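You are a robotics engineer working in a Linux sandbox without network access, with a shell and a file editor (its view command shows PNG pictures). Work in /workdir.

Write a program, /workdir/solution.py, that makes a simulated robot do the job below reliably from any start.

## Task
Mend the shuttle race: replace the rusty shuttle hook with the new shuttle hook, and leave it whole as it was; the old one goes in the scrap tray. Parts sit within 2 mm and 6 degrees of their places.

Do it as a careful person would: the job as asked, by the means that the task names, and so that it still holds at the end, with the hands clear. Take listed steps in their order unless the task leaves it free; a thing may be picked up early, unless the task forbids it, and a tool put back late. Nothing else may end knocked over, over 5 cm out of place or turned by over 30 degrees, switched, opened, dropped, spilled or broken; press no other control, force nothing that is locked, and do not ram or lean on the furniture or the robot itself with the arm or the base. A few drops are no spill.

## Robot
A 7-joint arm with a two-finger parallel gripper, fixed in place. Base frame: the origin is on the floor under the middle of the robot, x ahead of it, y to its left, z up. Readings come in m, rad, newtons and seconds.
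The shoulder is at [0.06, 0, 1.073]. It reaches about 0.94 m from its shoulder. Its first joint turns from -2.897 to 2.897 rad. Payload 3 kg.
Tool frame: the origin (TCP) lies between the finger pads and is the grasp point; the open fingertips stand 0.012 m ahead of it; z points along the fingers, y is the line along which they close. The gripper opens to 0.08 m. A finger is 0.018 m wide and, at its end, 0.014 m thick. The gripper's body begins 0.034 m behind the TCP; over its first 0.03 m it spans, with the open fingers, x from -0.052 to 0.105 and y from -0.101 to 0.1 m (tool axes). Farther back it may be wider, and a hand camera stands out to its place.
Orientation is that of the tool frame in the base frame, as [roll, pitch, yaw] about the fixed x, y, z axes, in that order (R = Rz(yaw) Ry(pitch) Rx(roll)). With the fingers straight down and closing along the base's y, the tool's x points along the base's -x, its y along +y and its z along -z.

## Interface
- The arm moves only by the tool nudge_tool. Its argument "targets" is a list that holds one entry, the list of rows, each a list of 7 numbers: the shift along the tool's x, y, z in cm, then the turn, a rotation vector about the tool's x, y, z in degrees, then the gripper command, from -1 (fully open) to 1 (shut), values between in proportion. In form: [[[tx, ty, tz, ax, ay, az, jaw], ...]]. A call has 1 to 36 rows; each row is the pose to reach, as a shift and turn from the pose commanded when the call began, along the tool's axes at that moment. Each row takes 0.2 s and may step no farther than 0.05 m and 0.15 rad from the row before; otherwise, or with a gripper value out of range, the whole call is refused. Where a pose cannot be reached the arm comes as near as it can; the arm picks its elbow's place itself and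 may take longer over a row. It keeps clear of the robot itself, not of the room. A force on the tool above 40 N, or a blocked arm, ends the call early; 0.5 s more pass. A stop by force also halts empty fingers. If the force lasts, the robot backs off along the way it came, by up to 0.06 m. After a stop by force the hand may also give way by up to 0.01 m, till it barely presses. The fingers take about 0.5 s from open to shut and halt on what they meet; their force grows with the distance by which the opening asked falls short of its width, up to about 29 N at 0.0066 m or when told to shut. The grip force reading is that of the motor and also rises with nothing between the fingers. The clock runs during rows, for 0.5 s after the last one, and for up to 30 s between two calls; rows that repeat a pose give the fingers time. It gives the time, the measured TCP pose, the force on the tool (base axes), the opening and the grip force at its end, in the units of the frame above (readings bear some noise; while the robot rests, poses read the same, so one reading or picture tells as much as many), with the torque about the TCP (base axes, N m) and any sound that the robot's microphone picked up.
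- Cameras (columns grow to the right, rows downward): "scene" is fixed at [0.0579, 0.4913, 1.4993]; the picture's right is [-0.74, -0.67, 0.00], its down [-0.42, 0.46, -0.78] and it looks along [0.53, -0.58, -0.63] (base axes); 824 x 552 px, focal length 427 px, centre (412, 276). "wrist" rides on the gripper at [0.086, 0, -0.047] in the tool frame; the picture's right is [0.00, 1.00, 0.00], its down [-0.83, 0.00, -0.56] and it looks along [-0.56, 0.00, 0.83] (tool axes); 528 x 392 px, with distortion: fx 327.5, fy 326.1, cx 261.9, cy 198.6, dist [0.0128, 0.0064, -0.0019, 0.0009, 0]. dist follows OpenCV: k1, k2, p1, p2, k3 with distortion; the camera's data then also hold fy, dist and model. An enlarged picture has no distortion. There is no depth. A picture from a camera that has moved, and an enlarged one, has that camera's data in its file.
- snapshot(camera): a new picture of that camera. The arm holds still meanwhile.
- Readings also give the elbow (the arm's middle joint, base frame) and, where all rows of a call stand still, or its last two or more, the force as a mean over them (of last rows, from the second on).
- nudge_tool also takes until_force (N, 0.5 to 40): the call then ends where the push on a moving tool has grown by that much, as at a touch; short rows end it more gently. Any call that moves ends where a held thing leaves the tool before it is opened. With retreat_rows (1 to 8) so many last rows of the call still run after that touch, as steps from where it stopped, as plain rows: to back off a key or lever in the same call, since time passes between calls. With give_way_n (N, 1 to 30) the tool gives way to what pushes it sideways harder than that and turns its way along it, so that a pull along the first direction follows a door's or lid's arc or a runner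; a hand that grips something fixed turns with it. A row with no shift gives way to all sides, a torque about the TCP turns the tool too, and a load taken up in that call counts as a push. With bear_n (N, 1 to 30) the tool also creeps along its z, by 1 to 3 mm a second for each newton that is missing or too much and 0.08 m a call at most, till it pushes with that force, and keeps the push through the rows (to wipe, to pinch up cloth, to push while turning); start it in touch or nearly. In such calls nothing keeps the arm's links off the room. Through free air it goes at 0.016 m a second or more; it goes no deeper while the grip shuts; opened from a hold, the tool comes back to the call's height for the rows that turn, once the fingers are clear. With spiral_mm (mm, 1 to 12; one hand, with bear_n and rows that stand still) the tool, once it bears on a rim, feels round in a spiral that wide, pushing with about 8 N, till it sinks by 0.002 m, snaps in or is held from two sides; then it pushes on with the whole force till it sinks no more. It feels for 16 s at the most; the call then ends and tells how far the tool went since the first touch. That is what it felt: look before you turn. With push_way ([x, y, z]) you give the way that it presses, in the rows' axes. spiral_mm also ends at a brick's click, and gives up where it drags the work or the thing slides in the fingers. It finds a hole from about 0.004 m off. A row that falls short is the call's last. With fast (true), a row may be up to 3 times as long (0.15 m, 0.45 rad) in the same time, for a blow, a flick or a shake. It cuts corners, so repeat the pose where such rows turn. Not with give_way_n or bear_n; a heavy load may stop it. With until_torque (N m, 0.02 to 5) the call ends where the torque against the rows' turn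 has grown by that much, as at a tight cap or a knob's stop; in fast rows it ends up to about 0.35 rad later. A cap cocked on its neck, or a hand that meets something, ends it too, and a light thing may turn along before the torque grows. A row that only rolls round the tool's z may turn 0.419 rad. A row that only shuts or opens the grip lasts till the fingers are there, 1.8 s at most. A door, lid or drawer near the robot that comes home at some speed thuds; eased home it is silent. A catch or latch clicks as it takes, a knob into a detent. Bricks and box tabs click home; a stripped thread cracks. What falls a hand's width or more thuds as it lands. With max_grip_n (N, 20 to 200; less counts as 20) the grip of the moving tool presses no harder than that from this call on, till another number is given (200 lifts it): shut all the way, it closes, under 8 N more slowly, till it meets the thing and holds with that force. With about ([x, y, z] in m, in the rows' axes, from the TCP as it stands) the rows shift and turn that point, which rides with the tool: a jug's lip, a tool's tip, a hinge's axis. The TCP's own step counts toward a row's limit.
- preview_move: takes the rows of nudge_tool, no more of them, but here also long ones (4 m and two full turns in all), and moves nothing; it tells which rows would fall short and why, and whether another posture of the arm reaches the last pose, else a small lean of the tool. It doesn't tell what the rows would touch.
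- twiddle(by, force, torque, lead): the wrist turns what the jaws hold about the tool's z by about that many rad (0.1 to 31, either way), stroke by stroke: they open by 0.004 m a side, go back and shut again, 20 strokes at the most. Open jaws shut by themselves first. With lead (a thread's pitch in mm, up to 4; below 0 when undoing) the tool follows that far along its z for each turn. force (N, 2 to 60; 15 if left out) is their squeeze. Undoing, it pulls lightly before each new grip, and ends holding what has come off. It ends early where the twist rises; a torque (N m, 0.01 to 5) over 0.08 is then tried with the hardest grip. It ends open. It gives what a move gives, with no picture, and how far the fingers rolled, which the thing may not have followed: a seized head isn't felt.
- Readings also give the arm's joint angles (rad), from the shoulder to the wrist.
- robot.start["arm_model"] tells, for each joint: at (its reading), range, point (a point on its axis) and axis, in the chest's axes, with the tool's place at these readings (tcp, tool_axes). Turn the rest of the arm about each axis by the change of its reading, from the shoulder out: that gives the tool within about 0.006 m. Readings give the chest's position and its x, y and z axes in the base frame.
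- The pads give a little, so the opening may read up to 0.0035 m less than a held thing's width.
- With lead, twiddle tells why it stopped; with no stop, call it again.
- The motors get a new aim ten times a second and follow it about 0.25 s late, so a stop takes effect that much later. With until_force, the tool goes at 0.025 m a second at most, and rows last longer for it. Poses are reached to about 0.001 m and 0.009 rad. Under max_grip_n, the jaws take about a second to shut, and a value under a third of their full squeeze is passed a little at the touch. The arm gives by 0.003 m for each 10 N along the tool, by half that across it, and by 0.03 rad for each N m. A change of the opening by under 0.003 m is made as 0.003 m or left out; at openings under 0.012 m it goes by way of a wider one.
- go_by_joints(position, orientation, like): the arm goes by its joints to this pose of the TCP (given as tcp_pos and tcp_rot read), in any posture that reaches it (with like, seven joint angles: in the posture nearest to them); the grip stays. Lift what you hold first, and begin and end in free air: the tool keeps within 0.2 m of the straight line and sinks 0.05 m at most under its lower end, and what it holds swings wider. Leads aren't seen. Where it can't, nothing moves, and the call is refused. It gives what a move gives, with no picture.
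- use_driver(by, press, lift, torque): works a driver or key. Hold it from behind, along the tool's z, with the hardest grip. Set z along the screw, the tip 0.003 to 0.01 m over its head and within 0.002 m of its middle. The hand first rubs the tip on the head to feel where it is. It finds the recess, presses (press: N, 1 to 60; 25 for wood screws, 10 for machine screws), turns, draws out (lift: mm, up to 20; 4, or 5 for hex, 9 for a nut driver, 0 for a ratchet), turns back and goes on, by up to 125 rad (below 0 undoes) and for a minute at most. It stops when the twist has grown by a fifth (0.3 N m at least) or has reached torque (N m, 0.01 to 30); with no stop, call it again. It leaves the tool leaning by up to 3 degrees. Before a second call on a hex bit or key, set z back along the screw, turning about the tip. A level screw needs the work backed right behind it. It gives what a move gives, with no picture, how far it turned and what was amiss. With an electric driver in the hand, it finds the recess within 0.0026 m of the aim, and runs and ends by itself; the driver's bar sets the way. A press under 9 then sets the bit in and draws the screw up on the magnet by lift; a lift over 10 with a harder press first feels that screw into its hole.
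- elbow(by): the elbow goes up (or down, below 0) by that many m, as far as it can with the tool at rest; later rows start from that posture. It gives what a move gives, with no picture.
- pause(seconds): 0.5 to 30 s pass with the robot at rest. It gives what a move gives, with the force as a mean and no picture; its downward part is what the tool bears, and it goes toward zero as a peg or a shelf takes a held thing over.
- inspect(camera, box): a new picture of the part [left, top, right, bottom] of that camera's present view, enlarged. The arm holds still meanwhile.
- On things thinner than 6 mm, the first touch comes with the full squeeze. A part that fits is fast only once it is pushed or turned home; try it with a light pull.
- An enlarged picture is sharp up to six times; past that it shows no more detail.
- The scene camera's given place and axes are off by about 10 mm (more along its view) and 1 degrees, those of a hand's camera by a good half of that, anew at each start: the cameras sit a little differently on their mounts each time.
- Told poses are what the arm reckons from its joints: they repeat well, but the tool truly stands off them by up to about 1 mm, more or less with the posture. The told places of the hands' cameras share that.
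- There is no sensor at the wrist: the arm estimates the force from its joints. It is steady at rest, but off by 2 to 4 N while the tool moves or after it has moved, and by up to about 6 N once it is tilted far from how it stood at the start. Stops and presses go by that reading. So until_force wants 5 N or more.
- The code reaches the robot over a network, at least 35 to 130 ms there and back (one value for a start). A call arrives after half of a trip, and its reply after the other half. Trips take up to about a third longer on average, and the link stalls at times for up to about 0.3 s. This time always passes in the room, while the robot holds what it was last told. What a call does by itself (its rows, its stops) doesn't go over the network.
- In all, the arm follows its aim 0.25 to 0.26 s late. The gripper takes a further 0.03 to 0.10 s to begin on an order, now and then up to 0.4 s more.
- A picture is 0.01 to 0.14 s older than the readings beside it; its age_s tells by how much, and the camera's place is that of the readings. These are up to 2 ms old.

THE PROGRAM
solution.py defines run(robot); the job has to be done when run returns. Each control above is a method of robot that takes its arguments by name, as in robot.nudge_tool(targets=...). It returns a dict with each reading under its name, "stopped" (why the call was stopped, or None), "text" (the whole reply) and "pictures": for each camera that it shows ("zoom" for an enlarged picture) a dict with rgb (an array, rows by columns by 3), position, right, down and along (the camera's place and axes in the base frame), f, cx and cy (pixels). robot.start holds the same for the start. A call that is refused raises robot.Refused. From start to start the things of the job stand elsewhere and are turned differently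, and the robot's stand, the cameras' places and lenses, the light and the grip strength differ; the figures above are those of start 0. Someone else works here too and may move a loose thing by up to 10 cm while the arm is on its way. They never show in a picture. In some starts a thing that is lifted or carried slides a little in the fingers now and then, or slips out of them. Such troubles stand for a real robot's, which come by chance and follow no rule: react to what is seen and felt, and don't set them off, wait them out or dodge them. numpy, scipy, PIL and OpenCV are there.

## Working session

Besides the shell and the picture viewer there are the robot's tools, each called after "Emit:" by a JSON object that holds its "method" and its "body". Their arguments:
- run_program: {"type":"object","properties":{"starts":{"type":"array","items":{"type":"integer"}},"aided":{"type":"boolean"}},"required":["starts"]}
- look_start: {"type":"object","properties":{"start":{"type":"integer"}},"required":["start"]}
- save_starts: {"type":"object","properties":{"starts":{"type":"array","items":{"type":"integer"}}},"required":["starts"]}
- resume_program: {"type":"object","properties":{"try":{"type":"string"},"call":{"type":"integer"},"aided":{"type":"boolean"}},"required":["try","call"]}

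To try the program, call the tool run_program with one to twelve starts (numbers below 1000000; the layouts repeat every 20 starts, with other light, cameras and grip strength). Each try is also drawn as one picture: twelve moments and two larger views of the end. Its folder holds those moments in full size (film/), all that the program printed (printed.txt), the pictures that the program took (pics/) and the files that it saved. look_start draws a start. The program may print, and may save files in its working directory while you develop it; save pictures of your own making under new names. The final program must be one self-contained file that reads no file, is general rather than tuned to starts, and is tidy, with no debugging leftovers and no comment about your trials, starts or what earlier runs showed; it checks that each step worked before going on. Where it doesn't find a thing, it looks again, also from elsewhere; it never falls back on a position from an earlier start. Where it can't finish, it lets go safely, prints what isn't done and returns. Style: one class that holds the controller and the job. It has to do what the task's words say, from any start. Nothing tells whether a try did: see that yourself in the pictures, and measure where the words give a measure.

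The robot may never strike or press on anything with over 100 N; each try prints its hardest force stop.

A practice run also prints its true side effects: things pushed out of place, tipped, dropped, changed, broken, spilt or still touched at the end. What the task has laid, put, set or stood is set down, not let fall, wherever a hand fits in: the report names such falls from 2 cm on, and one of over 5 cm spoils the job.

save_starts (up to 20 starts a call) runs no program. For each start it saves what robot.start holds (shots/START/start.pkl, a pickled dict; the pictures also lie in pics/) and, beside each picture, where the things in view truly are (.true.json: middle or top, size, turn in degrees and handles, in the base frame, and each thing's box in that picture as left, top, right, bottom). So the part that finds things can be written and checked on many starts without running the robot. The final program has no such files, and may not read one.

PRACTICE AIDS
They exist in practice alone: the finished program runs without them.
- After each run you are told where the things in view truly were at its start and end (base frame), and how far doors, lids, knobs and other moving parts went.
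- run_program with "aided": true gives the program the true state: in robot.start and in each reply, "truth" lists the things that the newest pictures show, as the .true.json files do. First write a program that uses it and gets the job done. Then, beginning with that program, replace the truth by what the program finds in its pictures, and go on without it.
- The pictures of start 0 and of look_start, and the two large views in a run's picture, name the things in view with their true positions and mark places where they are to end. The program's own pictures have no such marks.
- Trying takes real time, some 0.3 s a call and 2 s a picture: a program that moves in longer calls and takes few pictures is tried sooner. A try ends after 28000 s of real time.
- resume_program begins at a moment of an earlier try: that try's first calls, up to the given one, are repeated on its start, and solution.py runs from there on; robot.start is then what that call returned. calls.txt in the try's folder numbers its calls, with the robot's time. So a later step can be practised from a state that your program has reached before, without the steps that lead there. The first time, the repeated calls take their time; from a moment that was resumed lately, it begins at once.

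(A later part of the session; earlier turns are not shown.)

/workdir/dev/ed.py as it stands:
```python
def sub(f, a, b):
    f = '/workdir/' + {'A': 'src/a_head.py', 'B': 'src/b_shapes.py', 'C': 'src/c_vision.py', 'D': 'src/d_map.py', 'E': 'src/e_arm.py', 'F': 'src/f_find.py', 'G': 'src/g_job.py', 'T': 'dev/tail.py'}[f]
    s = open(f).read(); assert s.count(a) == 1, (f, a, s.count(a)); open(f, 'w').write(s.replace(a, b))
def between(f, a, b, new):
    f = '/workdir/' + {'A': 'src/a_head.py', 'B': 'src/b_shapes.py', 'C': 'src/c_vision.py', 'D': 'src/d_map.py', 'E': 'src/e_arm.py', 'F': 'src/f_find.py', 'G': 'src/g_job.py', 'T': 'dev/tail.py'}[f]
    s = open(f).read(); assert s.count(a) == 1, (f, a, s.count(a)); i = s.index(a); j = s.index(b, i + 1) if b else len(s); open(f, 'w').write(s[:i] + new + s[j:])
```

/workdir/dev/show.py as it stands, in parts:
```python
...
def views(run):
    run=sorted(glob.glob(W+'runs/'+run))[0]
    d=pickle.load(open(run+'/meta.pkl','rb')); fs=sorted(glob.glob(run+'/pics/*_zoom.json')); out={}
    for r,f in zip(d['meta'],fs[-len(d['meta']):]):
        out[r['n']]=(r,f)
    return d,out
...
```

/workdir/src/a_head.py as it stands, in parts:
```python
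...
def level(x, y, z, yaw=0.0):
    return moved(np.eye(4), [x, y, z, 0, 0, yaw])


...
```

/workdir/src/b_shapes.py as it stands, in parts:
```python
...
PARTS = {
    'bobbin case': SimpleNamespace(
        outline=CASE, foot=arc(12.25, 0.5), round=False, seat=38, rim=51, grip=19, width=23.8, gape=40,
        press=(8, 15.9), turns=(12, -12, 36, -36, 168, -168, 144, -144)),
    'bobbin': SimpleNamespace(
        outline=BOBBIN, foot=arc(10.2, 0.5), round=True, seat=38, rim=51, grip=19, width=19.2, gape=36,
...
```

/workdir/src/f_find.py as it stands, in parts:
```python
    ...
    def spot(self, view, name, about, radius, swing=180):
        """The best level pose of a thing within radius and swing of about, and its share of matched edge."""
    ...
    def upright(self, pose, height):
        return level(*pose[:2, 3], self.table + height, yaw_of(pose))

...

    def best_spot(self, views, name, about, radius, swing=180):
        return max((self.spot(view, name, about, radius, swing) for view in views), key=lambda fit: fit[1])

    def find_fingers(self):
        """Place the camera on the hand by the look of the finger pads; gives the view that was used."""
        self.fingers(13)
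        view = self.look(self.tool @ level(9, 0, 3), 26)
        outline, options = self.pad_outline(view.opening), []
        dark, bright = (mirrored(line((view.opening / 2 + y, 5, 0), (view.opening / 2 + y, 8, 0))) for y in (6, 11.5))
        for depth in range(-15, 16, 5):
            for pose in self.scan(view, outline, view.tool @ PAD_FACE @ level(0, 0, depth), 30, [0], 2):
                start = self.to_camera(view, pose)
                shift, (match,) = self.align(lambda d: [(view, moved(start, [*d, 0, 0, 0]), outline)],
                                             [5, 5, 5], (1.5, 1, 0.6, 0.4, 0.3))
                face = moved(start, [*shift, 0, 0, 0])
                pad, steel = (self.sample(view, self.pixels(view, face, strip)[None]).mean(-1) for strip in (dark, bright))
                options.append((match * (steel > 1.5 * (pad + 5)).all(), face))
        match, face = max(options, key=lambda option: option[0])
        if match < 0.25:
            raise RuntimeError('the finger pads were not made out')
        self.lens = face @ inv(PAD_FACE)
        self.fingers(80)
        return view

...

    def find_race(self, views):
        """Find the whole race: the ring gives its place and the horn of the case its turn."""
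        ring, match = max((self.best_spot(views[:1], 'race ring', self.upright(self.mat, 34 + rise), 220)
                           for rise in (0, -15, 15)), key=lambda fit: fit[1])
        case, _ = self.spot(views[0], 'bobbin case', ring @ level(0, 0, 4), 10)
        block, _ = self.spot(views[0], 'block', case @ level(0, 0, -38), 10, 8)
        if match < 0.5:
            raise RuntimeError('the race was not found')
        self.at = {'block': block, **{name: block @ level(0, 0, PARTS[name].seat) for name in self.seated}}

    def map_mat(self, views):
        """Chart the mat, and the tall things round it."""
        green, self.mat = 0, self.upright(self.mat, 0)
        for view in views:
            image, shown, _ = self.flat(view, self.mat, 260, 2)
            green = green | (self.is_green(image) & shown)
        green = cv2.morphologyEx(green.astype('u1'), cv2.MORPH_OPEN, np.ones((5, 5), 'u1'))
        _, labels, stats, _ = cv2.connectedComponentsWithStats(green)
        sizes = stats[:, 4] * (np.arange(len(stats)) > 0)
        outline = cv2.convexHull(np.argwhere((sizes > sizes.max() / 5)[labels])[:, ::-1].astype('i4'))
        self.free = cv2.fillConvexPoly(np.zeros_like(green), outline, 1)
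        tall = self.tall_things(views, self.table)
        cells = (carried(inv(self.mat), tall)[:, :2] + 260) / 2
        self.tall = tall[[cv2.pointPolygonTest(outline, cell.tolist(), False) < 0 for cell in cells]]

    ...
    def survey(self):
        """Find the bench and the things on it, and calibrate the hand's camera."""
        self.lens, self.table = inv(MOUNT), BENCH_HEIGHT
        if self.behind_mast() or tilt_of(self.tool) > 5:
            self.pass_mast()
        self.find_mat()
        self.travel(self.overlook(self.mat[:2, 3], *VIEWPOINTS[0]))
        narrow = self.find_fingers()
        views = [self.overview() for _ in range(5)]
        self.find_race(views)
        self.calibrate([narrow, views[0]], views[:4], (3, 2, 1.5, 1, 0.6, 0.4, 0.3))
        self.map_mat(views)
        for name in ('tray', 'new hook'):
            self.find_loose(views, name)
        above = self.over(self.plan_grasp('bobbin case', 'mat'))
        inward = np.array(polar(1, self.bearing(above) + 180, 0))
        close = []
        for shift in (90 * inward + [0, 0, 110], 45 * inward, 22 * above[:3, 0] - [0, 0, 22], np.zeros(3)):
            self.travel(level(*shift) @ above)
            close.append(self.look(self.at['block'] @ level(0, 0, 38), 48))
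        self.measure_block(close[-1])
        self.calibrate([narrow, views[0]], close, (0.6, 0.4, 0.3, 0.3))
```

```bash
cd /workdir/dev && python3 - <<'E'
from ed import *
between('F', "    def best_spot(", "    def find_fingers", "")
between('F', "    def find_race(", "    def map_mat", '''    def find_race(self, view):
        """Find the whole race: the ring gives its place and the horn of the case its turn."""
        options = []
        for rise in (0, -15, 15):
            ring, ring_match = self.spot(view, 'race ring', self.upright(self.mat, 34 + rise), 220)
            case, _ = self.spot(view, 'bobbin case', ring @ level(0, 0, 4), 10)
            block, match = self.spot(view, 'block', case @ level(0, 0, -38), 10, 8)
            options.append(((match + ring_match) / 2 - abs(rise) / 300, block))
        match, block = max(options, key=lambda option: option[0])
        if match < 0.4:
            raise RuntimeError('the race was not found')
        self.at = {'block': block, **{name: block @ level(0, 0, PARTS[name].seat) for name in self.seated}}

''')
sub('F', "self.find_race(views)", "self.find_race(views[0])")
E
cd ..; awk '$1>=122 && $1<=236' runs/034_start55/log.txt | grep -v 'look\| spot .* [0-9]* [0-9]*\(10\|15\|40\|55\) ' | cut -c1-200 | head -150
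```

```text
122 143.8  spot 122 block 20 [841.2 -98.4 778.4 y-1.9 t0.1] m 0.73 rel [0.0 0.9 0.2 y0.0 t0.1] TRUE [841.0 -100.0 777.0 y-2.0 t0]
122 143.8  spot 122 new hook 20 [841.4 -98.7 814.8 y-1.0 t0.1] m 0.81 rel [0.2 -0.2 36.4 y0.9 t0.0] TRUE [840.9 -99.2 813.0 y-1.0 t0]
122 143.8 BRING race ring race
123 146.7    nudge 8 [-99.78 -12.46  14.95   0.03  -0.46  45.06   0.55]  -> [857.6  -0.6 863.1] F [-1.0, 0.8, -0.4] w 17.7  
124 146.7  spot 124 race ring 20 [856.6 0.5 778.3 y-17.0 t0.0] m 0.85  TRUE [857.0 0.0 777.0 y-20.0 t0]
124 146.7 PICK race ring [856.6 0.5 791.8 y-137.0 t0.0] turn -30 room 5.8 reach 7.3
125 148.2    nudge 2 [ 0.    0.    0.    0.    0.    0.   -0.85]  -> [857.5  -0.7 863.1] F [-1.0, 1.0, -0.4] w 73.6  
126 149.6    nudge 4 [ 0.22  0.72 55.32 -0.09  0.1  -0.12 -0.85]  -> [857.4  -0.  808. ] F [-0.3, -0.5, -0.5] w 73.6  
127 151.2    nudge 5 [ 0.54  0.08 16.22 -0.09  0.1  -0.12 -0.85] feel -> [856.8  -0.2 790.7] F [0.0, 0.6, -1.0] w 73.6  
128 154.6    nudge 2 [0. 0. 0. 0. 0. 0. 1.]  -> [856.8  -0.6 791. ] F [-1.0, -0.3, -0.8] w 0.0  
129 156.4    nudge 2 [ 0.    0.    0.    0.    0.    0.   -0.85]  -> [857.    0.  791.6] F [0.0, -0.3, 0.0] w 74.1  
129 156.4 PRINT Setback: the fingers missed the race ring.
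129 156.4 RECOVER race ring
130 158.7    nudge 8 [  0.     0.33 -71.45   0.    -0.     0.    -0.85]  -> [856.4  -0.4 862.3] F [-1.1, -1.2, -1.3] w 74.1  
131 159.8    nudge 2 [ 0.  0.  0.  0.  0.  0. -1.]  -> [856.6  -0.4 862.5] F [-0.1, -1.4, -2.0] w 80.1  
132 162.5    nudge 10 [ 158.08  -38.79 -227.77    0.3    -0.14   49.04   -1.  ]  -> [ 767.9 -137.  1089.6] F [0.1, -0.5, -2.7] w 80.1  
133 162.5  spot 133 block 240 [840.7 -99.1 778.1 y-1.9 t0.0] m 0.79 rel [-0.5 -0.7 -0.3 y0.0 t0.1] TRUE [841.0 -100.0 777.0 y-2.0 t0]
134 165.1    nudge 7 [148.84 130.74  -0.84  -0.06   0.32   0.29  -1.  ]  -> [ 633.6    8.9 1091. ] F [-0.1, -0.1, -1.5] w 80.1  
135 165.1  spot 135 block 240 [840.3 -98.2 778.0 y-1.9 t0.0] m 0.74 rel [-0.9 0.1 -0.4 y0.0 t0.1] TRUE [841.0 -100.0 777.0 y-2.0 t0]
135 165.1  spot 133 tray 240 [855.9 -284.5 778.0 y-0.0 t0.0] m 0.40  TRUE [682.0 -10.0 777.0 y0.0 t0]
135 165.1  spot 135 tray 240 [679.0 -8.5 778.1 y0.4 t0.0] m 0.82  TRUE [682.0 -10.0 777.0 y0.0 t0]
135 165.1  spot 133 race ring 240 [908.3 6.8 778.0 y-17.0 t0.0] m 0.89  TRUE [909.0 6.0 777.0 y-20.0 t0]
135 165.1  spot 133 race ring 40 [679.0 -8.5 782.0 y-17.0 t0.0] m 0.00  TRUE [909.0 6.0 777.0 y-20.0 t0]
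135 165.1  spot 133 race ring 55 [840.6 -97.6 802.1 y-17.0 t0.0] m 0.00 rel [-0.2 1.5 24.0 y-15.1 t0.0] TRUE [909.0 6.0 777.0 y-20.0 t0]
135 165.1  spot 133 race ring 10 [842.6 -99.0 812.0 y-17.0 t0.0] m 0.00 rel [1.9 0.1 34.0 y-15.1 t0.0] TRUE [909.0 6.0 777.0 y-20.0 t0]
135 165.1  spot 133 race ring 15 [839.7 -100.8 819.0 y-17.0 t0.0] m 0.00 rel [-1.0 -1.7 41.0 y-15.1 t0.0] TRUE [909.0 6.0 777.0 y-20.0 t0]
135 165.1  spot 135 race ring 240 [907.8 7.6 778.0 y-17.0 t0.0] m 0.91  TRUE [909.0 6.0 777.0 y-20.0 t0]
135 165.1  spot 135 race ring 40 [680.6 -9.5 782.0 y-17.0 t0.0] m 0.00  TRUE [909.0 6.0 777.0 y-20.0 t0]
135 165.1  spot 135 race ring 55 [840.9 -97.4 802.0 y-17.0 t0.0] m 0.00 rel [0.1 1.7 24.0 y-15.1 t0.0] TRUE [909.0 6.0 777.0 y-20.0 t0]
135 165.1  spot 135 race ring 10 [839.9 -100.3 812.0 y-17.0 t0.0] m 0.00 rel [-0.8 -1.2 34.0 y-15.1 t0.0] TRUE [909.0 6.0 777.0 y-20.0 t0]
135 165.1  spot 135 race ring 15 [840.4 -100.2 819.0 y-17.0 t0.0] m 0.00 rel [-0.3 -1.1 41.0 y-15.1 t0.0] TRUE [909.0 6.0 777.0 y-20.0 t0]
136 172.6    nudge 24 [-199.09   20.1   165.3    12.6    -8.97 -142.36   -1.  ]  -> [832.9   6.6 924.8] F [0.0, -0.2, -1.4] w 80.1  
137 175.1    nudge 9 [ 46.81 -40.4   75.39   2.17   4.17 -53.29  -1.  ]  -> [908.4   6.6 863.5] F [0.6, -0.5, -1.4] w 80.1  
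138 175.1  spot 138 race ring 20 [909.5 7.4 778.1 y-17.0 t0.0] m 0.82  TRUE [909.0 6.0 777.0 y-20.0 t0]
138 175.1 PICK race ring [909.5 7.4 792.7 y10.5 t16.0] turn 117 room 9.7 reach 2.8
139 176.6    nudge 2 [ 0.    0.    0.    0.    0.    0.   -0.85]  -> [908.3   6.8 863.1] F [0.4, -0.3, -1.1] w 74.1  
140 178.2    nudge 4 [-13.47   0.86  52.72  -0.19   0.01  -0.67  -0.85]  -> [909.8   6.3 808.5] F [0.5, -0.7, -2.1] w 74.1  
141 179.6    nudge 4 [-4.23 -0.22 15.22 -0.01 -0.16 -0.07 -0.85] feel -> [910.    6.7 793.2] F [0.5, 0.0, -0.8] w 74.1  
142 181.1    nudge 2 [0. 0. 0. 0. 0. 0. 1.]  -> [910.    6.6 793.3] F [0.5, 0.0, -0.7] w 56.9  
143 181.1  hold 143  race ring grip [-4.54 -0.09 14.37] change [ 0.23 -0.09 -0.38] [ 0.   -0.01  0.  ] m 0.82 [909.7 7.1 778.5 y-17.0 t0.0] TRUE [909.0 6.0 777.0 y-20.0 t0]
144 183.1    nudge 6 [ 2.34  0.02 -8.17  0.    0.    0.    1.  ]  -> [910.3   6.4 801.2] F [1.1, 0.3, -1.0] w 56.7  
145 185.4    nudge 9 [ 14.82   0.19 -51.73   0.     0.     0.     1.  ]  -> [910.8   6.6 855.7] F [0.9, -0.6, -1.3] w 56.7  
146 188.4    nudge 11 [-179.81   71.78  -50.54   -4.08   -0.06   14.36    1.  ]  -> [740.5 -99.  855.2] F [1.8, 1.2, -0.6] w 56.7  
147 188.4  hold 147  race ring grip [-4.55 -0.08 14.43] change [-0.01  0.02  0.06] [0.   0.02 0.  ] m 0.83 [739.8 -98.6 840.1 y-32.0 t0.1] TRUE [740.0 -99.0 839.0 y-35.0 t0]
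147 188.4 SET race ring [740.0 -98.0 778.0 y-31.9 t0.0] room 10.1 reach 8.8
148 189.7    nudge 3 [-10.83  -0.66  38.52  -0.02  -0.02  -0.15   1.  ]  -> [740.3 -98.  814.4] F [-0.2, -0.1, -1.6] w 56.7  
149 191.3    nudge 5 [-4.33  0.67 16.76 -0.06 -0.16 -0.07  1.  ] feel -> [741.4 -99.  797.3] F [0.1, 0.5, -1.5] w 56.7  
150 192.7    nudge 4 [-1.26 -0.04  4.53  0.    0.    0.    1.  ] feel -> [741.3 -99.1 793.2] F [-0.2, -0.1, -2.0] w 56.7  
150 192.7  lower race ring True rel [-100.2 -2.6 -33.9 y-30.0 t0.5]
151 193.9    nudge 2 [ 0.    0.    0.    0.    0.    0.   -0.85]  -> [741.4 -99.  792.4] F [-0.2, -0.2, -1.1] w 73.6  
152 196.1    nudge 8 [ 18.96   0.45 -67.98   0.    -0.     0.    -0.85]  -> [740.4 -98.9 862.8] F [0.9, 0.6, -0.8] w 73.6  
153 201.6    nudge 24 [  0.33   0.14  -0.04 -14.2   -5.54 140.25  -0.85]  -> [741.4 -99.  863.1] F [-0.2, -0.5, -0.9] w 73.6  
154 203.9    nudge 8 [ 0.57  0.26  0.09 -0.98  3.89 46.8  -0.85]  -> [740.2 -99.7 863.2] F [-0.8, 0.6, 0.3] w 73.6  
155 203.9  spot 155 race ring 20 [740.3 -98.2 778.0 y-31.9 t0.0] m 0.87  TRUE [741.0 -99.0 777.0 y-34.0 t0]
155 203.9 PICK race ring [740.3 -98.2 791.5 y168.1 t0.0] turn -70 room 15.0 reach 110.3
156 205.4    nudge 4 [-0.27  0.91 55.66 -0.06  0.02  0.24 -0.85]  -> [741.  -98.5 807.7] F [-0.5, 0.3, -0.7] w 73.6  
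157 207.1    nudge 5 [ 0.36 -0.41 16.26 -0.1   0.11  0.3  -0.85] feel -> [740.9 -98.8 791.1] F [1.6, 0.6, 0.1] w 73.6  
158 208.7    nudge 2 [0. 0. 0. 0. 0. 0. 1.]  -> [740.9 -98.9 791.1] F [1.5, 0.5, 0.2] w 57.2  
159 208.7  hold 159  race ring grip [ 0.15  0.01 13.18] change [-0.27  0.01  0.06] [ 0.    0.05 -0.  ] m 0.83 [740.6 -98.0 777.9 y-31.9 t0.1] TRUE [741.0 -99.0 777.0 y-35.0 t0]
160 210.6    nudge 6 [ 0.   -0.01 -8.5   0.    0.    0.    1.  ]  -> [741.  -99.  799.2] F [-0.9, 0.2, -0.8] w 56.7  
161 212.9    nudge 9 [  0.    -0.09 -53.99   0.     0.     0.     1.  ]  -> [740.2 -98.8 853.3] F [0.0, 0.6, -0.8] w 56.7  
162 214.8    nudge 6 [-98.96  20.05   0.08  -0.05  -0.08 -29.95   1.  ]  -> [ 841.8 -100.6  854.2] F [0.6, -1.8, -0.3] w 56.7  
163 214.8  hold 163  race ring grip [ 0.15 -0.02 13.17] change [ 0.   -0.03 -0.01] [ 0.   0.1 -0. ] m 0.78 [841.0 -99.5 839.9 y-2.1 t0.1] TRUE [842.0 -100.0 839.0 y-5.0 t0]
163 214.8  spot 163 block 20 [840.4 -98.7 777.9 y-1.9 t0.0] m 0.77 rel [-0.3 0.4 -0.2 y-0.0 t0.0] TRUE [841.0 -100.0 777.0 y-2.0 t0]
164 216.5    nudge 4 [ 0.36  0.91 18.    0.13 -0.05 -0.2   1.  ] feel -> [ 841.8 -100.2  845.3] F [-0.4, -1.1, -0.4] w 56.7 stopped in row 4: the force on the tool changed by as much as was aske 
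165 216.5  hold 165  race ring grip [ 0.15 -0.02 13.17] change [-0.01 -0.    0.01] [ 0.   -0.01 -0.  ] m 0.74 [841.3 -99.5 832.1 y-2.1 t0.1] TRUE [842.0 -100.0 831.0 y-5.0 t0]
166 217.4    nudge 1 [ 0.39  0.68 -0.    0.    0.    0.    1.  ]  -> [840.7 -99.4 845.3] F [-0.9, -1.0, 0.1] w 56.7  
167 217.4  hold 167  race ring grip [ 0.15 -0.01 13.17] change [0.   0.01 0.  ] [ 0.   -0.02 -0.  ] m 0.74 [840.2 -98.3 831.9 y-2.1 t0.0] TRUE [841.0 -99.0 831.0 y-5.0 t0]
168 218.4    nudge 1 [-0.09 -0.35  0.    0.    0.    0.    1.  ]  -> [840.7 -99.3 845.3] F [-0.5, -0.5, -0.3] w 56.7  
169 218.4  hold 169  race ring grip [ 0.15 -0.02 13.17] change [-0.   -0.01  0.  ] [ 0.  0. -0.] m 0.75 [840.2 -98.3 831.9 y-2.1 t0.1] TRUE [841.0 -99.0 831.0 y-5.0 t0]
170 219.3    nudge 1 [-0.09 -0.34  0.    0.    0.    0.    1.  ]  -> [841.1 -99.7 845. ] F [-0.8, 0.3, -1.1] w 56.7  
171 220.8    nudge 14 [ 0.04  0.01 20.75  0.    0.    0.    1.  ] feel -> [ 841.  -100.   844.9] F [-0.8, -1.5, -0.9] w 56.7 stopped in row 4: the force on the tool changed by as much as was aske 
171 220.8  lower race ring False rel [0.1 -0.4 19.6 y-0.0 t0.3]
172 230.2    nudge 2 [0. 0. 0. 0. 0. 0. 1.] SPIRAL -> [835.8 -98.8 832.2] F [-0.2, -1.8, -0.7] w 56.7 stopped in row 2: it sank and bears again, or is held from two sides;  
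173 232.0    nudge 6 [-0.08 -0.04 -8.5   0.    0.    0.    1.  ]  -> [835.5 -98.9 840.7] F [-1.8, -1.1, -0.3] w 56.7  
174 232.8    nudge 1 [ -0.13  -0.05 -12.71  -0.     0.     0.     1.  ]  -> [835.6 -99.  852.9] F [-1.0, -1.1, -1.8] w 56.7  
175 233.6    nudge 1 [-4.84 -2.34 -0.45 -0.27  0.45  1.7   1.  ]  -> [840.7 -99.1 853.9] F [-0.3, 0.0, -1.2] w 56.7  
176 233.6  hold 176  race ring grip [ 0.23 -0.01 13.07] change [ 0.09  0.01 -0.11] [ 0.   -0.05 -0.  ] m 0.76 [840.0 -98.5 840.6 y-1.9 t0.3] TRUE [840.0 -100.0 839.0 y-7.0 t0]
176 233.6  spot 176 block 20 [840.6 -99.0 778.2 y-2.4 t0.0] m 0.76 rel [0.1 -0.3 0.3 y-0.5 t0.0] TRUE [841.0 -100.0 777.0 y-2.0 t0]
177 235.3    nudge 4 [-0.39 -0.62 18.4   0.3   0.19  0.47  1.  ] feel -> [841.9 -99.4 845.2] F [-0.7, 0.2, -0.3] w 56.7 stopped in row 4: the force on the tool changed by as much as was aske 
178 235.3  hold 178  race ring grip [ 0.22 -0.03 13.07] change [-0.01 -0.02  0.01] [ 0.   -0.02 -0.  ] m 0.74 [841.3 -98.4 832.2 y-2.4 t0.2] TRUE [842.0 -99.0 831.0 y-8.0 t0]
179 236.3    nudge 1 [ 0.64 -0.25  0.    0.    0.    0.    1.  ]  -> [ 841.1 -100.1  845.2] F [-0.9, -0.5, -1.3] w 56.7  
180 236.3  hold 180  race ring grip [ 0.23 -0.03 13.08] change [0.01 0.   0.01] [ 0.    0.01 -0.  ] m 0.74 [840.4 -99.4 832.2 y-2.4 t0.2] TRUE [841.0 -100.0 831.0 y-8.0 t0]
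181 237.2    nudge 1 [-0.18  0.26 -0.    0.    0.    0.    1.  ]  -> [ 841.1 -100.   845.2] F [-0.9, -0.6, -1.4] w 56.7  
182 237.2  hold 182  race ring grip [ 0.2  -0.04 13.09] change [-0.04 -0.01  0.01] [ 0.   -0.02 -0.  ] m 0.74 [840.5 -99.3 832.2 y-2.4 t0.2] TRUE [841.0 -100.0 831.0 y-8.0 t0]
183 238.9    nudge 14 [-0.06 -0.01 20.93  0.    0.    0.    1.  ] feel -> [ 841.1 -100.1  845. ] F [-0.8, -1.0, -0.8] w 56.7 stopped in row 4: the force on the tool changed by as much as was aske 
183 238.9  lower race ring False rel [-0.1 -0.3 19.6 y0.2 t0.3]
184 256.1    nudge 2 [0. 0. 0. 0. 0. 0. 1.] SPIRAL -> [ 841.3 -100.5  845. ] F [4.8, 0.6, 5.4] w 56.7  
185 257.9    nudge 6 [-0.06  0.03 -8.5   0.    0.    0.    1.  ]  -> [ 839.3 -103.3  850.2] F [0.4, 0.4, -2.9] w 56.7  
186 258.7    nudge 1 [ 0.01 -0.01 -3.01 -0.   -0.    0.    1.  ]  -> [ 839.1 -103.3  853.1] F [-0.4, 0.5, -1.6] w 56.7  
187 259.5    nudge 1 [-3.16  2.6  -0.13 -0.17 -0.21  3.18  1.  ]  -> [841.  -98.9 852.9] F [0.3, -0.6, -1.8] w 56.7  
188 259.5  hold 188  race ring grip [ 0.21 -0.01 13.09] change [0.02 0.03 0.  ] [ 0.    0.04 -0.  ] m 0.77 [840.6 -98.3 840.3 y-2.0 t0.0] TRUE [841.0 -99.0 839.0 y-7.0 t0]
188 259.5  spot 188 block 20 [841.4 -98.4 778.3 y-2.1 t0.0] m 0.80 rel [0.8 0.6 0.1 y0.3 t0.0] TRUE [841.0 -100.0 777.0 y-2.0 t0]
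189 261.3    nudge 4 [ 0.03 -0.38 17.96 -0.03  0.04  0.05  1.  ] feel -> [842.  -99.5 845.4] F [-0.3, 0.5, -1.3] w 56.7 stopped in row 4: the force on the tool changed by as much as was aske 
190 261.3  hold 190  race ring grip [ 0.23 -0.04 13.08] change [ 0.01 -0.03 -0.01] [ 0.    0.01 -0.  ] m 0.75 [841.4 -98.8 832.1 y-2.5 t0.0] TRUE [842.0 -100.0 831.0 y-8.0 t0]
191 262.2    nudge 1 [ 0.41  0.27 -0.    0.    0.    0.    1.  ]  -> [841.4 -99.  845.3] F [0.4, -0.3, -0.8] w 56.7  
192 262.2  hold 192  race ring grip [ 0.21 -0.04 13.09] change [-0.01 -0.    0.01] [ 0.   -0.02 -0.  ] m 0.74 [840.7 -98.4 832.0 y-2.5 t0.0] TRUE [841.0 -99.0 831.0 y-8.0 t0]
193 263.7    nudge 14 [ 0.04  0.02 20.64  0.    0.    0.    1.  ] feel -> [841.3 -99.  845.2] F [-0.3, -0.1, -0.1] w 56.7 stopped in row 4: the force on the tool changed by as much as was aske 
193 263.7  lower race ring False rel [-0.7 0.1 19.7 y-0.3 t0.1]
194 273.6    nudge 2 [0. 0. 0. 0. 0. 0. 1.] SPIRAL -> [834.1 -96.2 831.9] F [0.2, -0.7, 0.2] w 56.7 stopped in row 2: it sank and bears again, or is held from two sides;  
195 275.4    nudge 6 [-0.06 -0.11 -8.5   0.    0.    0.    1.  ]  -> [834.  -96.1 840.2] F [-1.9, -0.6, -0.9] w 56.7  
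196 276.2    nudge 1 [ -0.09  -0.16 -12.99  -0.     0.     0.     1.  ]  -> [834.1 -95.9 852.8] F [-0.3, -0.9, -1.8] w 56.7  
197 277.0    nudge 1 [-6.47 -5.52 -0.28 -0.71  0.28  0.59  1.  ]  -> [841.9 -98.8 853. ] F [-0.1, -0.4, -0.9] w 56.7  
198 277.0  hold 198  race ring grip [ 0.24 -0.03 13.01] change [ 0.02  0.01 -0.08] [ 0.   -0.42  0.  ] m 0.76 [841.2 -98.3 840.3 y-2.1 t0.5] TRUE [842.0 -99.0 839.0 y-8.0 t1]
198 277.0  spot 198 block 20 [841.0 -98.6 778.2 y-2.4 t0.0] m 0.79 rel [-0.3 -0.2 -0.2 y-0.3 t0.0] TRUE [841.0 -99.0 777.0 y-2.0 t0]
199 278.8    nudge 4 [-0.5  -0.25 18.15 -0.2   0.41  0.28  1.  ] feel -> [842.7 -99.2 845. ] F [-0.6, -0.3, -1.6] w 56.7 stopped in row 4: the force on the tool changed by as much as was aske 
200 278.8  hold 200  race ring grip [ 0.18 -0.04 13.04] change [-0.06 -0.01  0.04] [ 0.   -0.05  0.  ] m 0.72 [842.1 -98.3 832.0 y-2.1 t0.4] TRUE [842.0 -99.0 831.0 y-7.0 t0]
201 280.3    nudge 14 [-0.03 -0.08 20.88  0.    0.    0.    1.  ] feel -> [842.5 -99.5 845. ] F [-1.2, -1.8, 0.1] w 56.7 stopped in row 4: the force on the tool changed by as much as was aske 
201 280.3  lower race ring False rel [0.8 -0.1 19.8 y0.1 t0.4]
202 289.7    nudge 2 [0. 0. 0. 0. 0. 0. 1.] SPIRAL -> [837.1 -99.8 831.9] F [-0.2, 0.5, -1.9] w 56.7 stopped in row 2: it sank and bears again, or is held from two sides;  
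203 291.5    nudge 6 [-0.04  0.   -8.5   0.    0.    0.    1.  ]  -> [ 837.2 -100.   839.9] F [-0.7, -0.7, -1.4] w 56.7  
204 292.4    nudge 1 [ -0.09   0.01 -13.16   0.     0.     0.     1.  ]  -> [ 836.5 -100.3  852.6] F [-0.5, -1.0, -2.4] w 56.7  
205 294.0    nudge 5 [94.82 19.88 -0.9   0.11  0.68  2.95  1.  ]  -> [ 741.3 -114.3  853.6] F [0.2, 0.1, -1.1] w 56.7  
206 294.0  hold 206  race ring grip [ 0.15 -0.07 13.01] change [-0.03 -0.03 -0.04] [ 0.   -0.56  0.  ] m 0.80 [740.9 -113.6 840.9 y-2.5 t0.9] TRUE [741.0 -115.0 839.0 y-8.0 t1]
206 294.0 SET race ring [740.0 -114.0 778.0 y-2.4 t0.0] room 11.3 reach 110.4
207 295.3    nudge 3 [ 0.74  0.04 40.83 -0.16  0.87 -0.17  1.  ]  -> [ 740.5 -114.7  813.1] F [-0.8, -1.0, -0.7] w 56.7  
208 296.9    nudge 5 [-0.5  -0.   18.13  0.05  0.15 -0.14  1.  ] feel -> [ 740.8 -114.7  795. ] F [-0.4, -0.6, -0.5] w 56.7  
209 298.3    nudge 4 [-0.1   0.02  4.53  0.    0.    0.    1.  ] feel -> [ 740.8 -114.7  791.2] F [0.3, -1.4, 0.7] w 56.7  
209 298.3  lower race ring True rel [-100.3 -19.7 -33.9 y0.4 t0.3]
210 299.3    nudge 2 [ 0.    0.    0.    0.    0.    0.   -0.85]  -> [ 740.7 -114.8  790.3] F [-1.1, 0.1, 0.9] w 73.6  
211 301.5    nudge 8 [  1.53   0.04 -72.65   0.    -0.     0.    -0.85]  -> [ 740.6 -114.5  863.2] F [-0.7, -1.2, -0.9] w 73.6  
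212 302.9    nudge 4 [  0.29  -0.34   0.24   0.12  -1.21 -20.2   -0.85]  -> [ 740.5 -114.9  862.9] F [0.2, -0.2, -1.2] w 73.6  
213 302.9  spot 213 race ring 20 [736.0 -107.7 777.9 y-2.0 t0.0] m 0.85  TRUE [736.0 -109.0 777.0 y-12.0 t0]
213 302.9 PICK race ring [736.0 -107.7 791.4 y-142.0 t0.0] turn -50 room 6.5 reach 118.6
214 304.5    nudge 4 [-1.12  7.42 55.44  0.16 -0.44 -0.06 -0.85]  -> [ 737.  -108.7  807.5] F [0.5, -0.2, 0.4] w 73.6  
215 306.1    nudge 5 [ 0.4   0.48 16.13  0.09  0.11 -0.1  -0.85] feel -> [ 736.7 -108.4  791.5] F [0.2, -0.5, -1.1] w 73.6  
216 307.9    nudge 2 [0. 0. 0. 0. 0. 0. 1.]  -> [ 736.9 -108.2  791.7] F [-1.5, 1.5, -0.3] w 57.2  
217 307.9  hold 217  race ring grip [ 0.56 -0.02 13.57] change [-0.03 -0.02 -0.44] [-0.01  0.02  0.  ] m 0.78 [736.1 -107.8 778.4 y-2.0 t0.0] TRUE [736.0 -109.0 777.0 y-12.0 t0]
218 310.0    nudge 6 [-0.02 -0.01 -8.5   0.    0.    0.    1.  ]  -> [ 736.5 -108.4  799.8] F [-0.8, 0.7, -1.6] w 56.9  
219 312.4    nudge 9 [ -0.21  -0.09 -53.73   0.     0.     0.     1.  ]  -> [ 735.8 -108.1  853.4] F [1.0, -0.5, -1.0] w 56.9  
220 313.2    nudge 1 [-0.   -0.   -0.13 -0.    0.    0.    1.  ]  -> [ 735.9 -108.1  853.4] F [1.0, -0.5, -1.0] w 56.9  
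221 315.2    nudge 6 [-89.13 -57.94   0.32  -0.01   0.06   0.4    1.  ]  -> [841.9 -99.1 854.4] F [0.5, 0.0, -1.2] w 56.9  
222 315.2  hold 222  race ring grip [ 0.53 -0.04 13.58] change [-0.02 -0.02  0.01] [-0.01  0.02  0.  ] m 0.77 [840.8 -98.6 840.6 y-2.0 t0.0] TRUE [841.0 -99.0 839.0 y-12.0 t0]
222 315.2  spot 222 block 20 [840.8 -98.5 778.3 y-2.0 t0.0] m 0.84 rel [-0.3 0.1 0.1 y0.4 t0.0] TRUE [841.0 -99.0 777.0 y-2.0 t0]
223 316.9    nudge 4 [ 0.02  0.19 18.29  0.05 -0.02 -0.03  1.  ] feel -> [842.  -98.5 835.5] F [-0.5, -0.7, -0.2] w 56.7  
224 316.9  hold 224  race ring grip [ 0.6  -0.04 16.91] change [0.07 0.   3.33] [ 0.   -0.79  0.  ] m 0.77 [840.9 -98.0 818.9 y-2.0 t0.7] TRUE [841.0 -99.0 817.0 y-9.0 t1]
225 317.9    nudge 1 [ 0.27 -0.21 -0.    0.    0.    0.    1.  ]  -> [842.  -98.6 835.4] F [-0.5, -0.5, -0.3] w 56.7  
226 317.9  hold 226  race ring grip [ 0.61 -0.04 16.91] change [ 0.01  0.   -0.01] [ 0.   -0.02  0.  ] m 0.77 [840.9 -98.1 818.8 y-2.0 t0.8] TRUE [841.0 -99.0 817.0 y-9.0 t1]
227 319.8    nudge 6 [0.02 0.01 7.52 0.   0.   0.   1.  ] feel -> [842.3 -98.6 830.5] F [-2.4, -0.1, 1.7] w 56.7  
227 319.8  lower race ring True rel [0.6 0.3 1.4 y-0.0 t0.9]
228 321.0    nudge 2 [ 0.    0.    0.    0.    0.    0.   -0.85]  -> [842.4 -98.8 828.3] F [-1.4, -0.7, -1.1] w 73.6  
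229 322.6    nudge 5 [ -0.18  -0.07 -45.    -0.     0.     0.    -0.85]  -> [842.  -98.8 872.9] F [-1.8, -1.6, -1.2] w 73.6  
230 324.0    nudge 4 [  0.85   0.04   2.24  -0.12   0.22 -20.12  -0.85]  -> [841.  -99.4 871.3] F [-0.7, -0.7, -2.0] w 73.6  
231 324.0  spot 231 block 20 [841.1 -98.9 778.3 y-2.2 t0.0] m 0.71 rel [0.3 -0.4 0.1 y-0.2 t0.0] TRUE [841.0 -99.0 777.0 y-2.0 t0]
231 324.0  spot 231 race ring 20 [841.4 -98.6 813.5 y-2.2 t0.1] m 0.85 rel [0.3 0.3 35.1 y-0.0 t0.0] TRUE [842.0 -99.0 812.0 y-9.0 t0]
232 325.6    nudge 2 [0.   0.   0.   0.   0.   0.   0.05]  -> [841.  -99.2 870.9] F [0.4, -0.7, -2.1] w 37.7  
233 327.0    nudge 4 [-0.27 -0.77 30.58 -0.21  0.11 -0.    0.05]  -> [842.3 -99.5 840.7] F [0.2, -0.2, -0.9] w 37.7  
234 328.4    nudge 4 [-0.03 -0.    5.    0.    0.    0.    0.05] feel -> [842.2 -99.5 835.3] F [-0.8, -0.7, 0.0] w 37.7  
235 330.7    nudge 8 [0.   0.   0.   0.   0.   0.   0.05]  -> [842.3 -99.9 833.7] F [-2.8, 0.2, 29.4] w 38.2  snap
236 332.5    nudge 6 [ -0.15  -0.11 -30.     0.     0.     0.     0.05]  -> [839.2 -99.4 841.2] F [-0.8, -0.9, -0.4] w 37.7  
```

```bash
cd /workdir; awk '$1>=141 && $1<=156' runs/034_start42/log.txt | grep -v ' spot .* \(10\|15\|40\|55\) \[' | cut -c1-260; echo; awk '$1>=128 && $1<=160' runs/034_start48/log.txt | grep -v ' spot .* \(10\|15\|40\|55\) \[' | cut -c1-260
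```

```text
141 173.8    nudge 4 [ 0.23 -0.23 15.77  0.09  0.29  0.08 -0.85] feel -> [130.  782.4 791.1] F [1.0, -0.5, 2.2] w 73.8  
142 175.6    nudge 2 [0. 0. 0. 0. 0. 0. 1.]  -> [130.  782.4 791.1] F [1.0, -0.4, 2.2] w 56.8  
143 175.6   look [130.8 781.8 791.2 y-50.5 t0.2]
143 175.6  hold 143  race ring grip [ 0.27 -0.02 14.06] change [-0.26 -0.02 -0.03] [ 0.    0.06 -0.  ] m 0.81 [131.0 781.5 777.1 y69.4 t0.1] TRUE [130.0 782.0 777.0 y69.0 t0]
144 177.5    nudge 6 [ 0.02 -0.01 -8.5   0.    0.    0.    1.  ]  -> [130.6 782.2 800. ] F [1.8, 0.9, -0.1] w 56.7  
145 179.4    nudge 9 [  0.11  -0.08 -53.37   0.     0.     0.     1.  ]  -> [130.4 782.1 843.3] F [0.5, -0.2, -0.1] w 0.0 stopped in row 8: the held thing left the tool; the commanded pose is  
145 179.4 PRINT Setback: the race ring slipped out of the fingers.
145 179.4 RECOVER race ring
146 181.0    nudge 5 [  0.09  -0.07 -45.    -0.    -0.     0.     1.  ]  -> [130.4 781.6 888.7] F [0.9, 0.0, 0.6] w 0.0  
147 182.4    nudge 2 [ 0.  0.  0.  0.  0.  0. -1.]  -> [130.2 781.7 888.7] F [0.8, 0.1, 0.4] w 79.7  
148 184.7    nudge 8 [  44.44   66.49 -200.62   -0.13   -0.08   38.36   -1.  ]  -> [ 106.7  705.2 1089.2] F [-0.3, -0.4, 1.9] w 79.7  
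149 184.7   look [106.9 704.6 1089.4 y-89.1 t0.1]
149 184.7  spot 149 block 240 [23.5 700.6 777.3 y99.6 t0.0] m 0.74 rel [-0.1 0.7 -0.1 y0.1 t0.0] TRUE [23.0 701.0 777.0 y99.0 t0]
150 187.3    nudge 7 [150.33 129.25   0.51   0.12  -0.05  -0.19  -1.  ]  -> [ -20.2  553.  1088. ] F [2.5, -0.7, 1.2] w 79.7  
151 187.3   look [-19.7 552.5 1088.3 y-89.2 t0.2]
151 187.3  spot 151 block 240 [23.5 700.5 777.3 y99.7 t0.0] m 0.77 rel [-0.3 0.7 -0.1 y0.2 t0.0] TRUE [23.0 701.0 777.0 y99.0 t0]
151 187.3  spot 149 tray 240 [46.6 713.8 777.3 y-32.3 t0.0] m 0.00  TRUE [69.0 567.0 777.0 y148.0 t0]
151 187.3  spot 151 tray 240 [69.9 566.6 777.4 y-32.1 t0.0] m 0.94  TRUE [69.0 567.0 777.0 y148.0 t0]
151 187.3  spot 149 race ring 240 [130.1 780.9 777.3 y69.1 t0.0] m 0.91  TRUE [130.0 782.0 777.0 y68.0 t0]
151 187.3  spot 151 race ring 240 [129.9 780.7 777.3 y69.1 t0.0] m 0.90  TRUE [130.0 782.0 777.0 y68.0 t0]
152 192.2    nudge 12 [-225.34 -153.01  226.95   -0.11    0.19  -38.26   -1.  ]  -> [128.5 781.7 862.1] F [0.1, 1.4, 2.4] w 79.7  
153 192.2   look [128.8 781.4 861.4 y-50.5 t0.1]
153 192.2  spot 153 race ring 20 [130.6 781.5 776.7 y69.1 t0.0] m 0.84  TRUE [130.0 782.0 777.0 y68.0 t0]
153 192.2 PICK race ring [130.6 781.5 790.2 y-50.9 t0.0] turn -30 room 9.7 reach 18.9
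154 193.3    nudge 2 [ 0.    0.    0.    0.    0.    0.   -0.85]  -> [129.2 781.7 861.4] F [1.8, 1.7, 0.3] w 73.6  
155 194.7    nudge 4 [ 0.27 -0.91 55.18  0.04 -0.09  0.31 -0.85]  -> [128.7 781.8 806.6] F [-0.8, 1.1, 2.2] w 73.6  
156 196.2    nudge 5 [ 0.74 -1.24 16.38  0.09 -0.09 -0.21 -0.85] feel -> [131.2 782.  790.4] F [0.4, 0.3, 1.7] w 73.6  

128 194.9    nudge 4 [ 0.37 -0.19 15.81  0.19 -0.02  0.01 -0.85] feel -> [411.9 341.6 790.9] F [-1.0, -0.2, 0.4] w 73.7  
129 196.7    nudge 2 [0. 0. 0. 0. 0. 0. 1.]  -> [412.4 342.3 790.1] F [-1.0, 0.0, 0.6] w 57.0  
130 196.7   look [412.4 341.3 790.0 y-18.5 t0.2]
130 196.7  hold 130  race ring grip [-0.73 -0.02 12.91] change [-0.   -0.02  0.07] [-0.    0.04  0.  ] m 0.77 [411.7 341.5 777.1 y41.5 t0.0] TRUE [412.0 343.0 777.0 y42.0 t0]
131 198.7    nudge 6 [ 0.    0.04 -8.5   0.    0.    0.    1.  ]  -> [412.  342.3 799.2] F [0.3, -0.5, 0.6] w 56.6  
132 200.4    nudge 9 [  0.11   0.19 -52.84   0.     0.     0.     1.  ]  -> [412.5 342.4 833.7] F [-0.9, 0.8, 1.7] w 0.0 stopped in row 6: the held thing left the tool; the commanded pose is  
132 200.4 PRINT Setback: the race ring slipped out of the fingers.
132 200.4 RECOVER race ring
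133 202.0    nudge 5 [  0.18   0.07 -45.     0.    -0.     0.     1.  ]  -> [412.7 342.9 878.9] F [-0.4, -1.5, 1.9] w 0.0  
134 203.4    nudge 2 [ 0.  0.  0.  0.  0.  0. -1.]  -> [412.6 342.8 878.7] F [-0.6, -1.7, 1.8] w 79.8  
135 208.2    nudge 21 [ 177.91  -48.93 -210.16   -0.07   -0.16  124.21   -1.  ]  -> [ 596.5  332.5 1089.9] F [-1.0, -0.4, 0.1] w 79.8  
136 208.2   look [595.9 331.7 1089.5 y-142.7 t0.2]
136 208.2  spot 136 block 240 [594.3 454.0 777.1 y41.3 t0.0] m 0.78 rel [0.2 0.8 -0.2 y-0.1 t0.0] TRUE [595.0 454.0 777.0 y41.0 t0]
137 210.9    nudge 7 [149.12 130.45   0.48   0.17   0.13   0.11  -1.  ]  -> [ 398.2  346.1 1088.9] F [0.1, 0.0, 0.6] w 79.8  
138 210.9   look [398.0 345.6 1089.0 y-142.7 t0.0]
138 210.9  spot 138 block 240 [594.0 453.4 777.0 y41.7 t0.0] m 0.78 rel [-0.4 0.6 -0.3 y0.4 t0.0] TRUE [595.0 454.0 777.0 y41.0 t0]
138 210.9  spot 136 tray 240 [749.5 274.8 777.1 y-45.2 t0.0] m 0.46  TRUE [464.0 264.0 777.0 y39.0 t0]
138 210.9  spot 138 tray 240 [463.3 263.6 777.1 y39.3 t0.0] m 0.89  TRUE [464.0 264.0 777.0 y39.0 t0]
138 210.9  spot 136 race ring 240 [565.7 385.3 777.1 y41.5 t0.0] m 0.00  TRUE [411.0 343.0 777.0 y45.0 t0]
138 210.9  spot 138 race ring 240 [410.0 341.5 777.0 y41.5 t0.0] m 0.86  TRUE [411.0 343.0 777.0 y45.0 t0]
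139 222.3    nudge 21 [  -7.19  -10.41  226.89    0.01   -0.05 -124.14   -1.  ] feel -> [410.7 341.5 861.7] F [-1.2, 0.2, 1.9] w 79.8  
140 222.3   look [410.7 340.5 861.7 y-18.7 t0.3]
140 222.3  spot 140 race ring 20 [411.3 341.2 777.1 y41.5 t0.0] m 0.83  TRUE [411.0 343.0 777.0 y45.0 t0]
140 222.3 PICK race ring [411.3 341.2 790.6 y-18.5 t0.0] turn 30 room 13.9 reach 86.7
141 223.6    nudge 2 [ 0.    0.    0.    0.    0.    0.   -0.85]  -> [410.6 341.4 861.7] F [-1.2, 0.2, 1.9] w 73.7  
142 225.0    nudge 4 [ 0.61 -1.21 54.99  0.31 -0.08 -0.19 -0.85]  -> [411.4 342.4 806.8] F [-2.2, 0.6, 1.7] w 73.7  
143 226.5    nudge 5 [ 0.18  0.33 16.1  -0.1  -0.19 -0.19 -0.85] feel -> [412.  341.3 798.3] F [-1.8, -1.4, 1.9] w 73.7 stopped in row 4: the force on the tool changed by as much as was aske 
143 226.5 PRINT Setback: the fingers met something over the race ring.
143 226.5 RECOVER race ring
144 228.6    nudge 7 [  0.19  -0.1  -63.85  -0.    -0.    -0.    -0.85]  -> [412.2 342.2 862.1] F [-2.5, 0.3, 0.1] w 73.7  
145 229.8    nudge 2 [ 0.  0.  0.  0.  0.  0. -1.]  -> [412.1 342.2 862.1] F [-2.3, 0.5, 0.7] w 79.8  
146 234.7    nudge 21 [  78.45 -118.48 -226.55   -0.06    0.41  124.38   -1.  ]  -> [ 524.2  429.3 1088.2] F [-1.2, -0.5, 0.3] w 79.8  
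147 234.7   look [523.8 428.6 1088.1 y-143.0 t0.1]
147 234.7  spot 147 block 240 [594.4 453.5 777.0 y41.4 t0.0] m 0.76 rel [-0.2 -0.4 -0.1 y0.1 t0.0] TRUE [595.0 454.0 777.0 y41.0 t0]
148 237.3    nudge 7 [ 150.07 -131.25   -0.68   -0.12   -0.02   -0.22   -1.  ]  -> [ 484.   234.  1089.7] F [-0.8, -1.2, 1.3] w 79.8  
149 237.3   look [483.6 233.1 1090.2 y-142.7 t0.2]
149 237.3  spot 149 block 240 [594.6 453.4 777.0 y41.7 t0.0] m 0.74 rel [-0.2 -0.7 -0.0 y0.4 t0.0] TRUE [595.0 454.0 777.0 y41.0 t0]
149 237.3  spot 147 tray 240 [569.0 386.1 777.1 y38.7 t0.0] m 0.00  TRUE [464.0 264.0 777.0 y39.0 t0]
149 237.3  spot 149 tray 240 [463.3 263.9 777.2 y39.3 t0.0] m 0.93  TRUE [464.0 264.0 777.0 y39.0 t0]
149 237.3  spot 147 race ring 240 [566.9 384.0 777.1 y41.5 t0.0] m 0.00  TRUE [449.0 387.0 777.0 y46.0 t0]
149 237.3  spot 149 race ring 240 [448.3 386.0 777.1 y41.5 t0.0] m 0.89  TRUE [449.0 387.0 777.0 y46.0 t0]
150 242.7    nudge 15 [-65.28 143.24 227.76   0.1   -0.21 -84.19  -1.  ]  -> [448.8 386.6 862.2] F [0.9, 0.4, 0.9] w 79.8  
151 242.7   look [448.4 385.8 862.2 y-58.2 t0.3]
151 242.7  spot 151 race ring 20 [448.9 385.7 777.0 y41.5 t0.0] m 0.89  TRUE [449.0 387.0 777.0 y46.0 t0]
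151 242.7 PICK race ring [448.9 385.7 790.5 y-58.5 t0.0] turn -10 room 11.1 reach 127.3
152 244.1    nudge 2 [ 0.    0.    0.    0.    0.    0.   -0.85]  -> [448.4 386.6 862.1] F [0.5, 0.1, 0.5] w 73.7  
153 245.5    nudge 4 [ 0.77 -0.88 55.64  0.19  0.28  0.22 -0.85]  -> [449.7 386.2 806.4] F [-0.8, -0.5, 0.7] w 73.7  
154 246.9    nudge 4 [-0.58  0.31 15.94 -0.33 -0.18 -0.24 -0.85] feel -> [449.2 387.  791. ] F [0.1, -1.5, -0.2] w 73.7  
155 249.1    nudge 2 [0. 0. 0. 0. 0. 0. 1.]  -> [449.2 386.8 791.1] F [0.1, -1.6, -0.1] w 57.0  
156 249.1   look [448.6 386.1 791.0 y-58.2 t0.3]
156 249.1  hold 156  race ring grip [ 0.05 -0.07 14.13] change [-0.38 -0.07  0.13] [-0.    0.05  0.  ] m 0.85 [448.7 386.0 776.8 y41.5 t0.0] TRUE [449.0 387.0 777.0 y46.0 t0]
157 251.1    nudge 6 [ 0.03  0.03 -8.5   0.    0.    0.    1.  ]  -> [449.1 386.8 798.8] F [-0.3, -1.4, 0.7] w 56.8  
158 253.7    nudge 10 [  0.27   0.2  -54.41   0.     0.     0.     1.  ]  -> [449.4 386.8 853.7] F [0.5, 0.8, -0.9] w 56.6  
159 260.7    nudge 9 [  19.26 -159.08    0.01   -0.02   -0.1     0.18    1.  ] feel -> [594.6 453.3 853.8] F [-1.2, 0.8, 1.1] w 56.6  
160 260.7   look [594.4 452.4 854.0 y-58.6 t0.2]
160 260.7  hold 160  race ring grip [-0.   -0.07 14.27] change [-0.05  0.01  0.14] [-0.    0.29  0.  ] m 0.84 [594.4 452.5 839.7 y41.1 t0.0] TRUE [595.0 454.0 840.0 y46.0 t0]
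160 260.7  spot 160 block 20 [594.9 453.5 776.9 y41.2 t0.0] m 0.82 rel [0.4 -0.3 -0.1 y-0.1 t0.0] TRUE [595.0 454.0 777.0 y41.0 t0]
```

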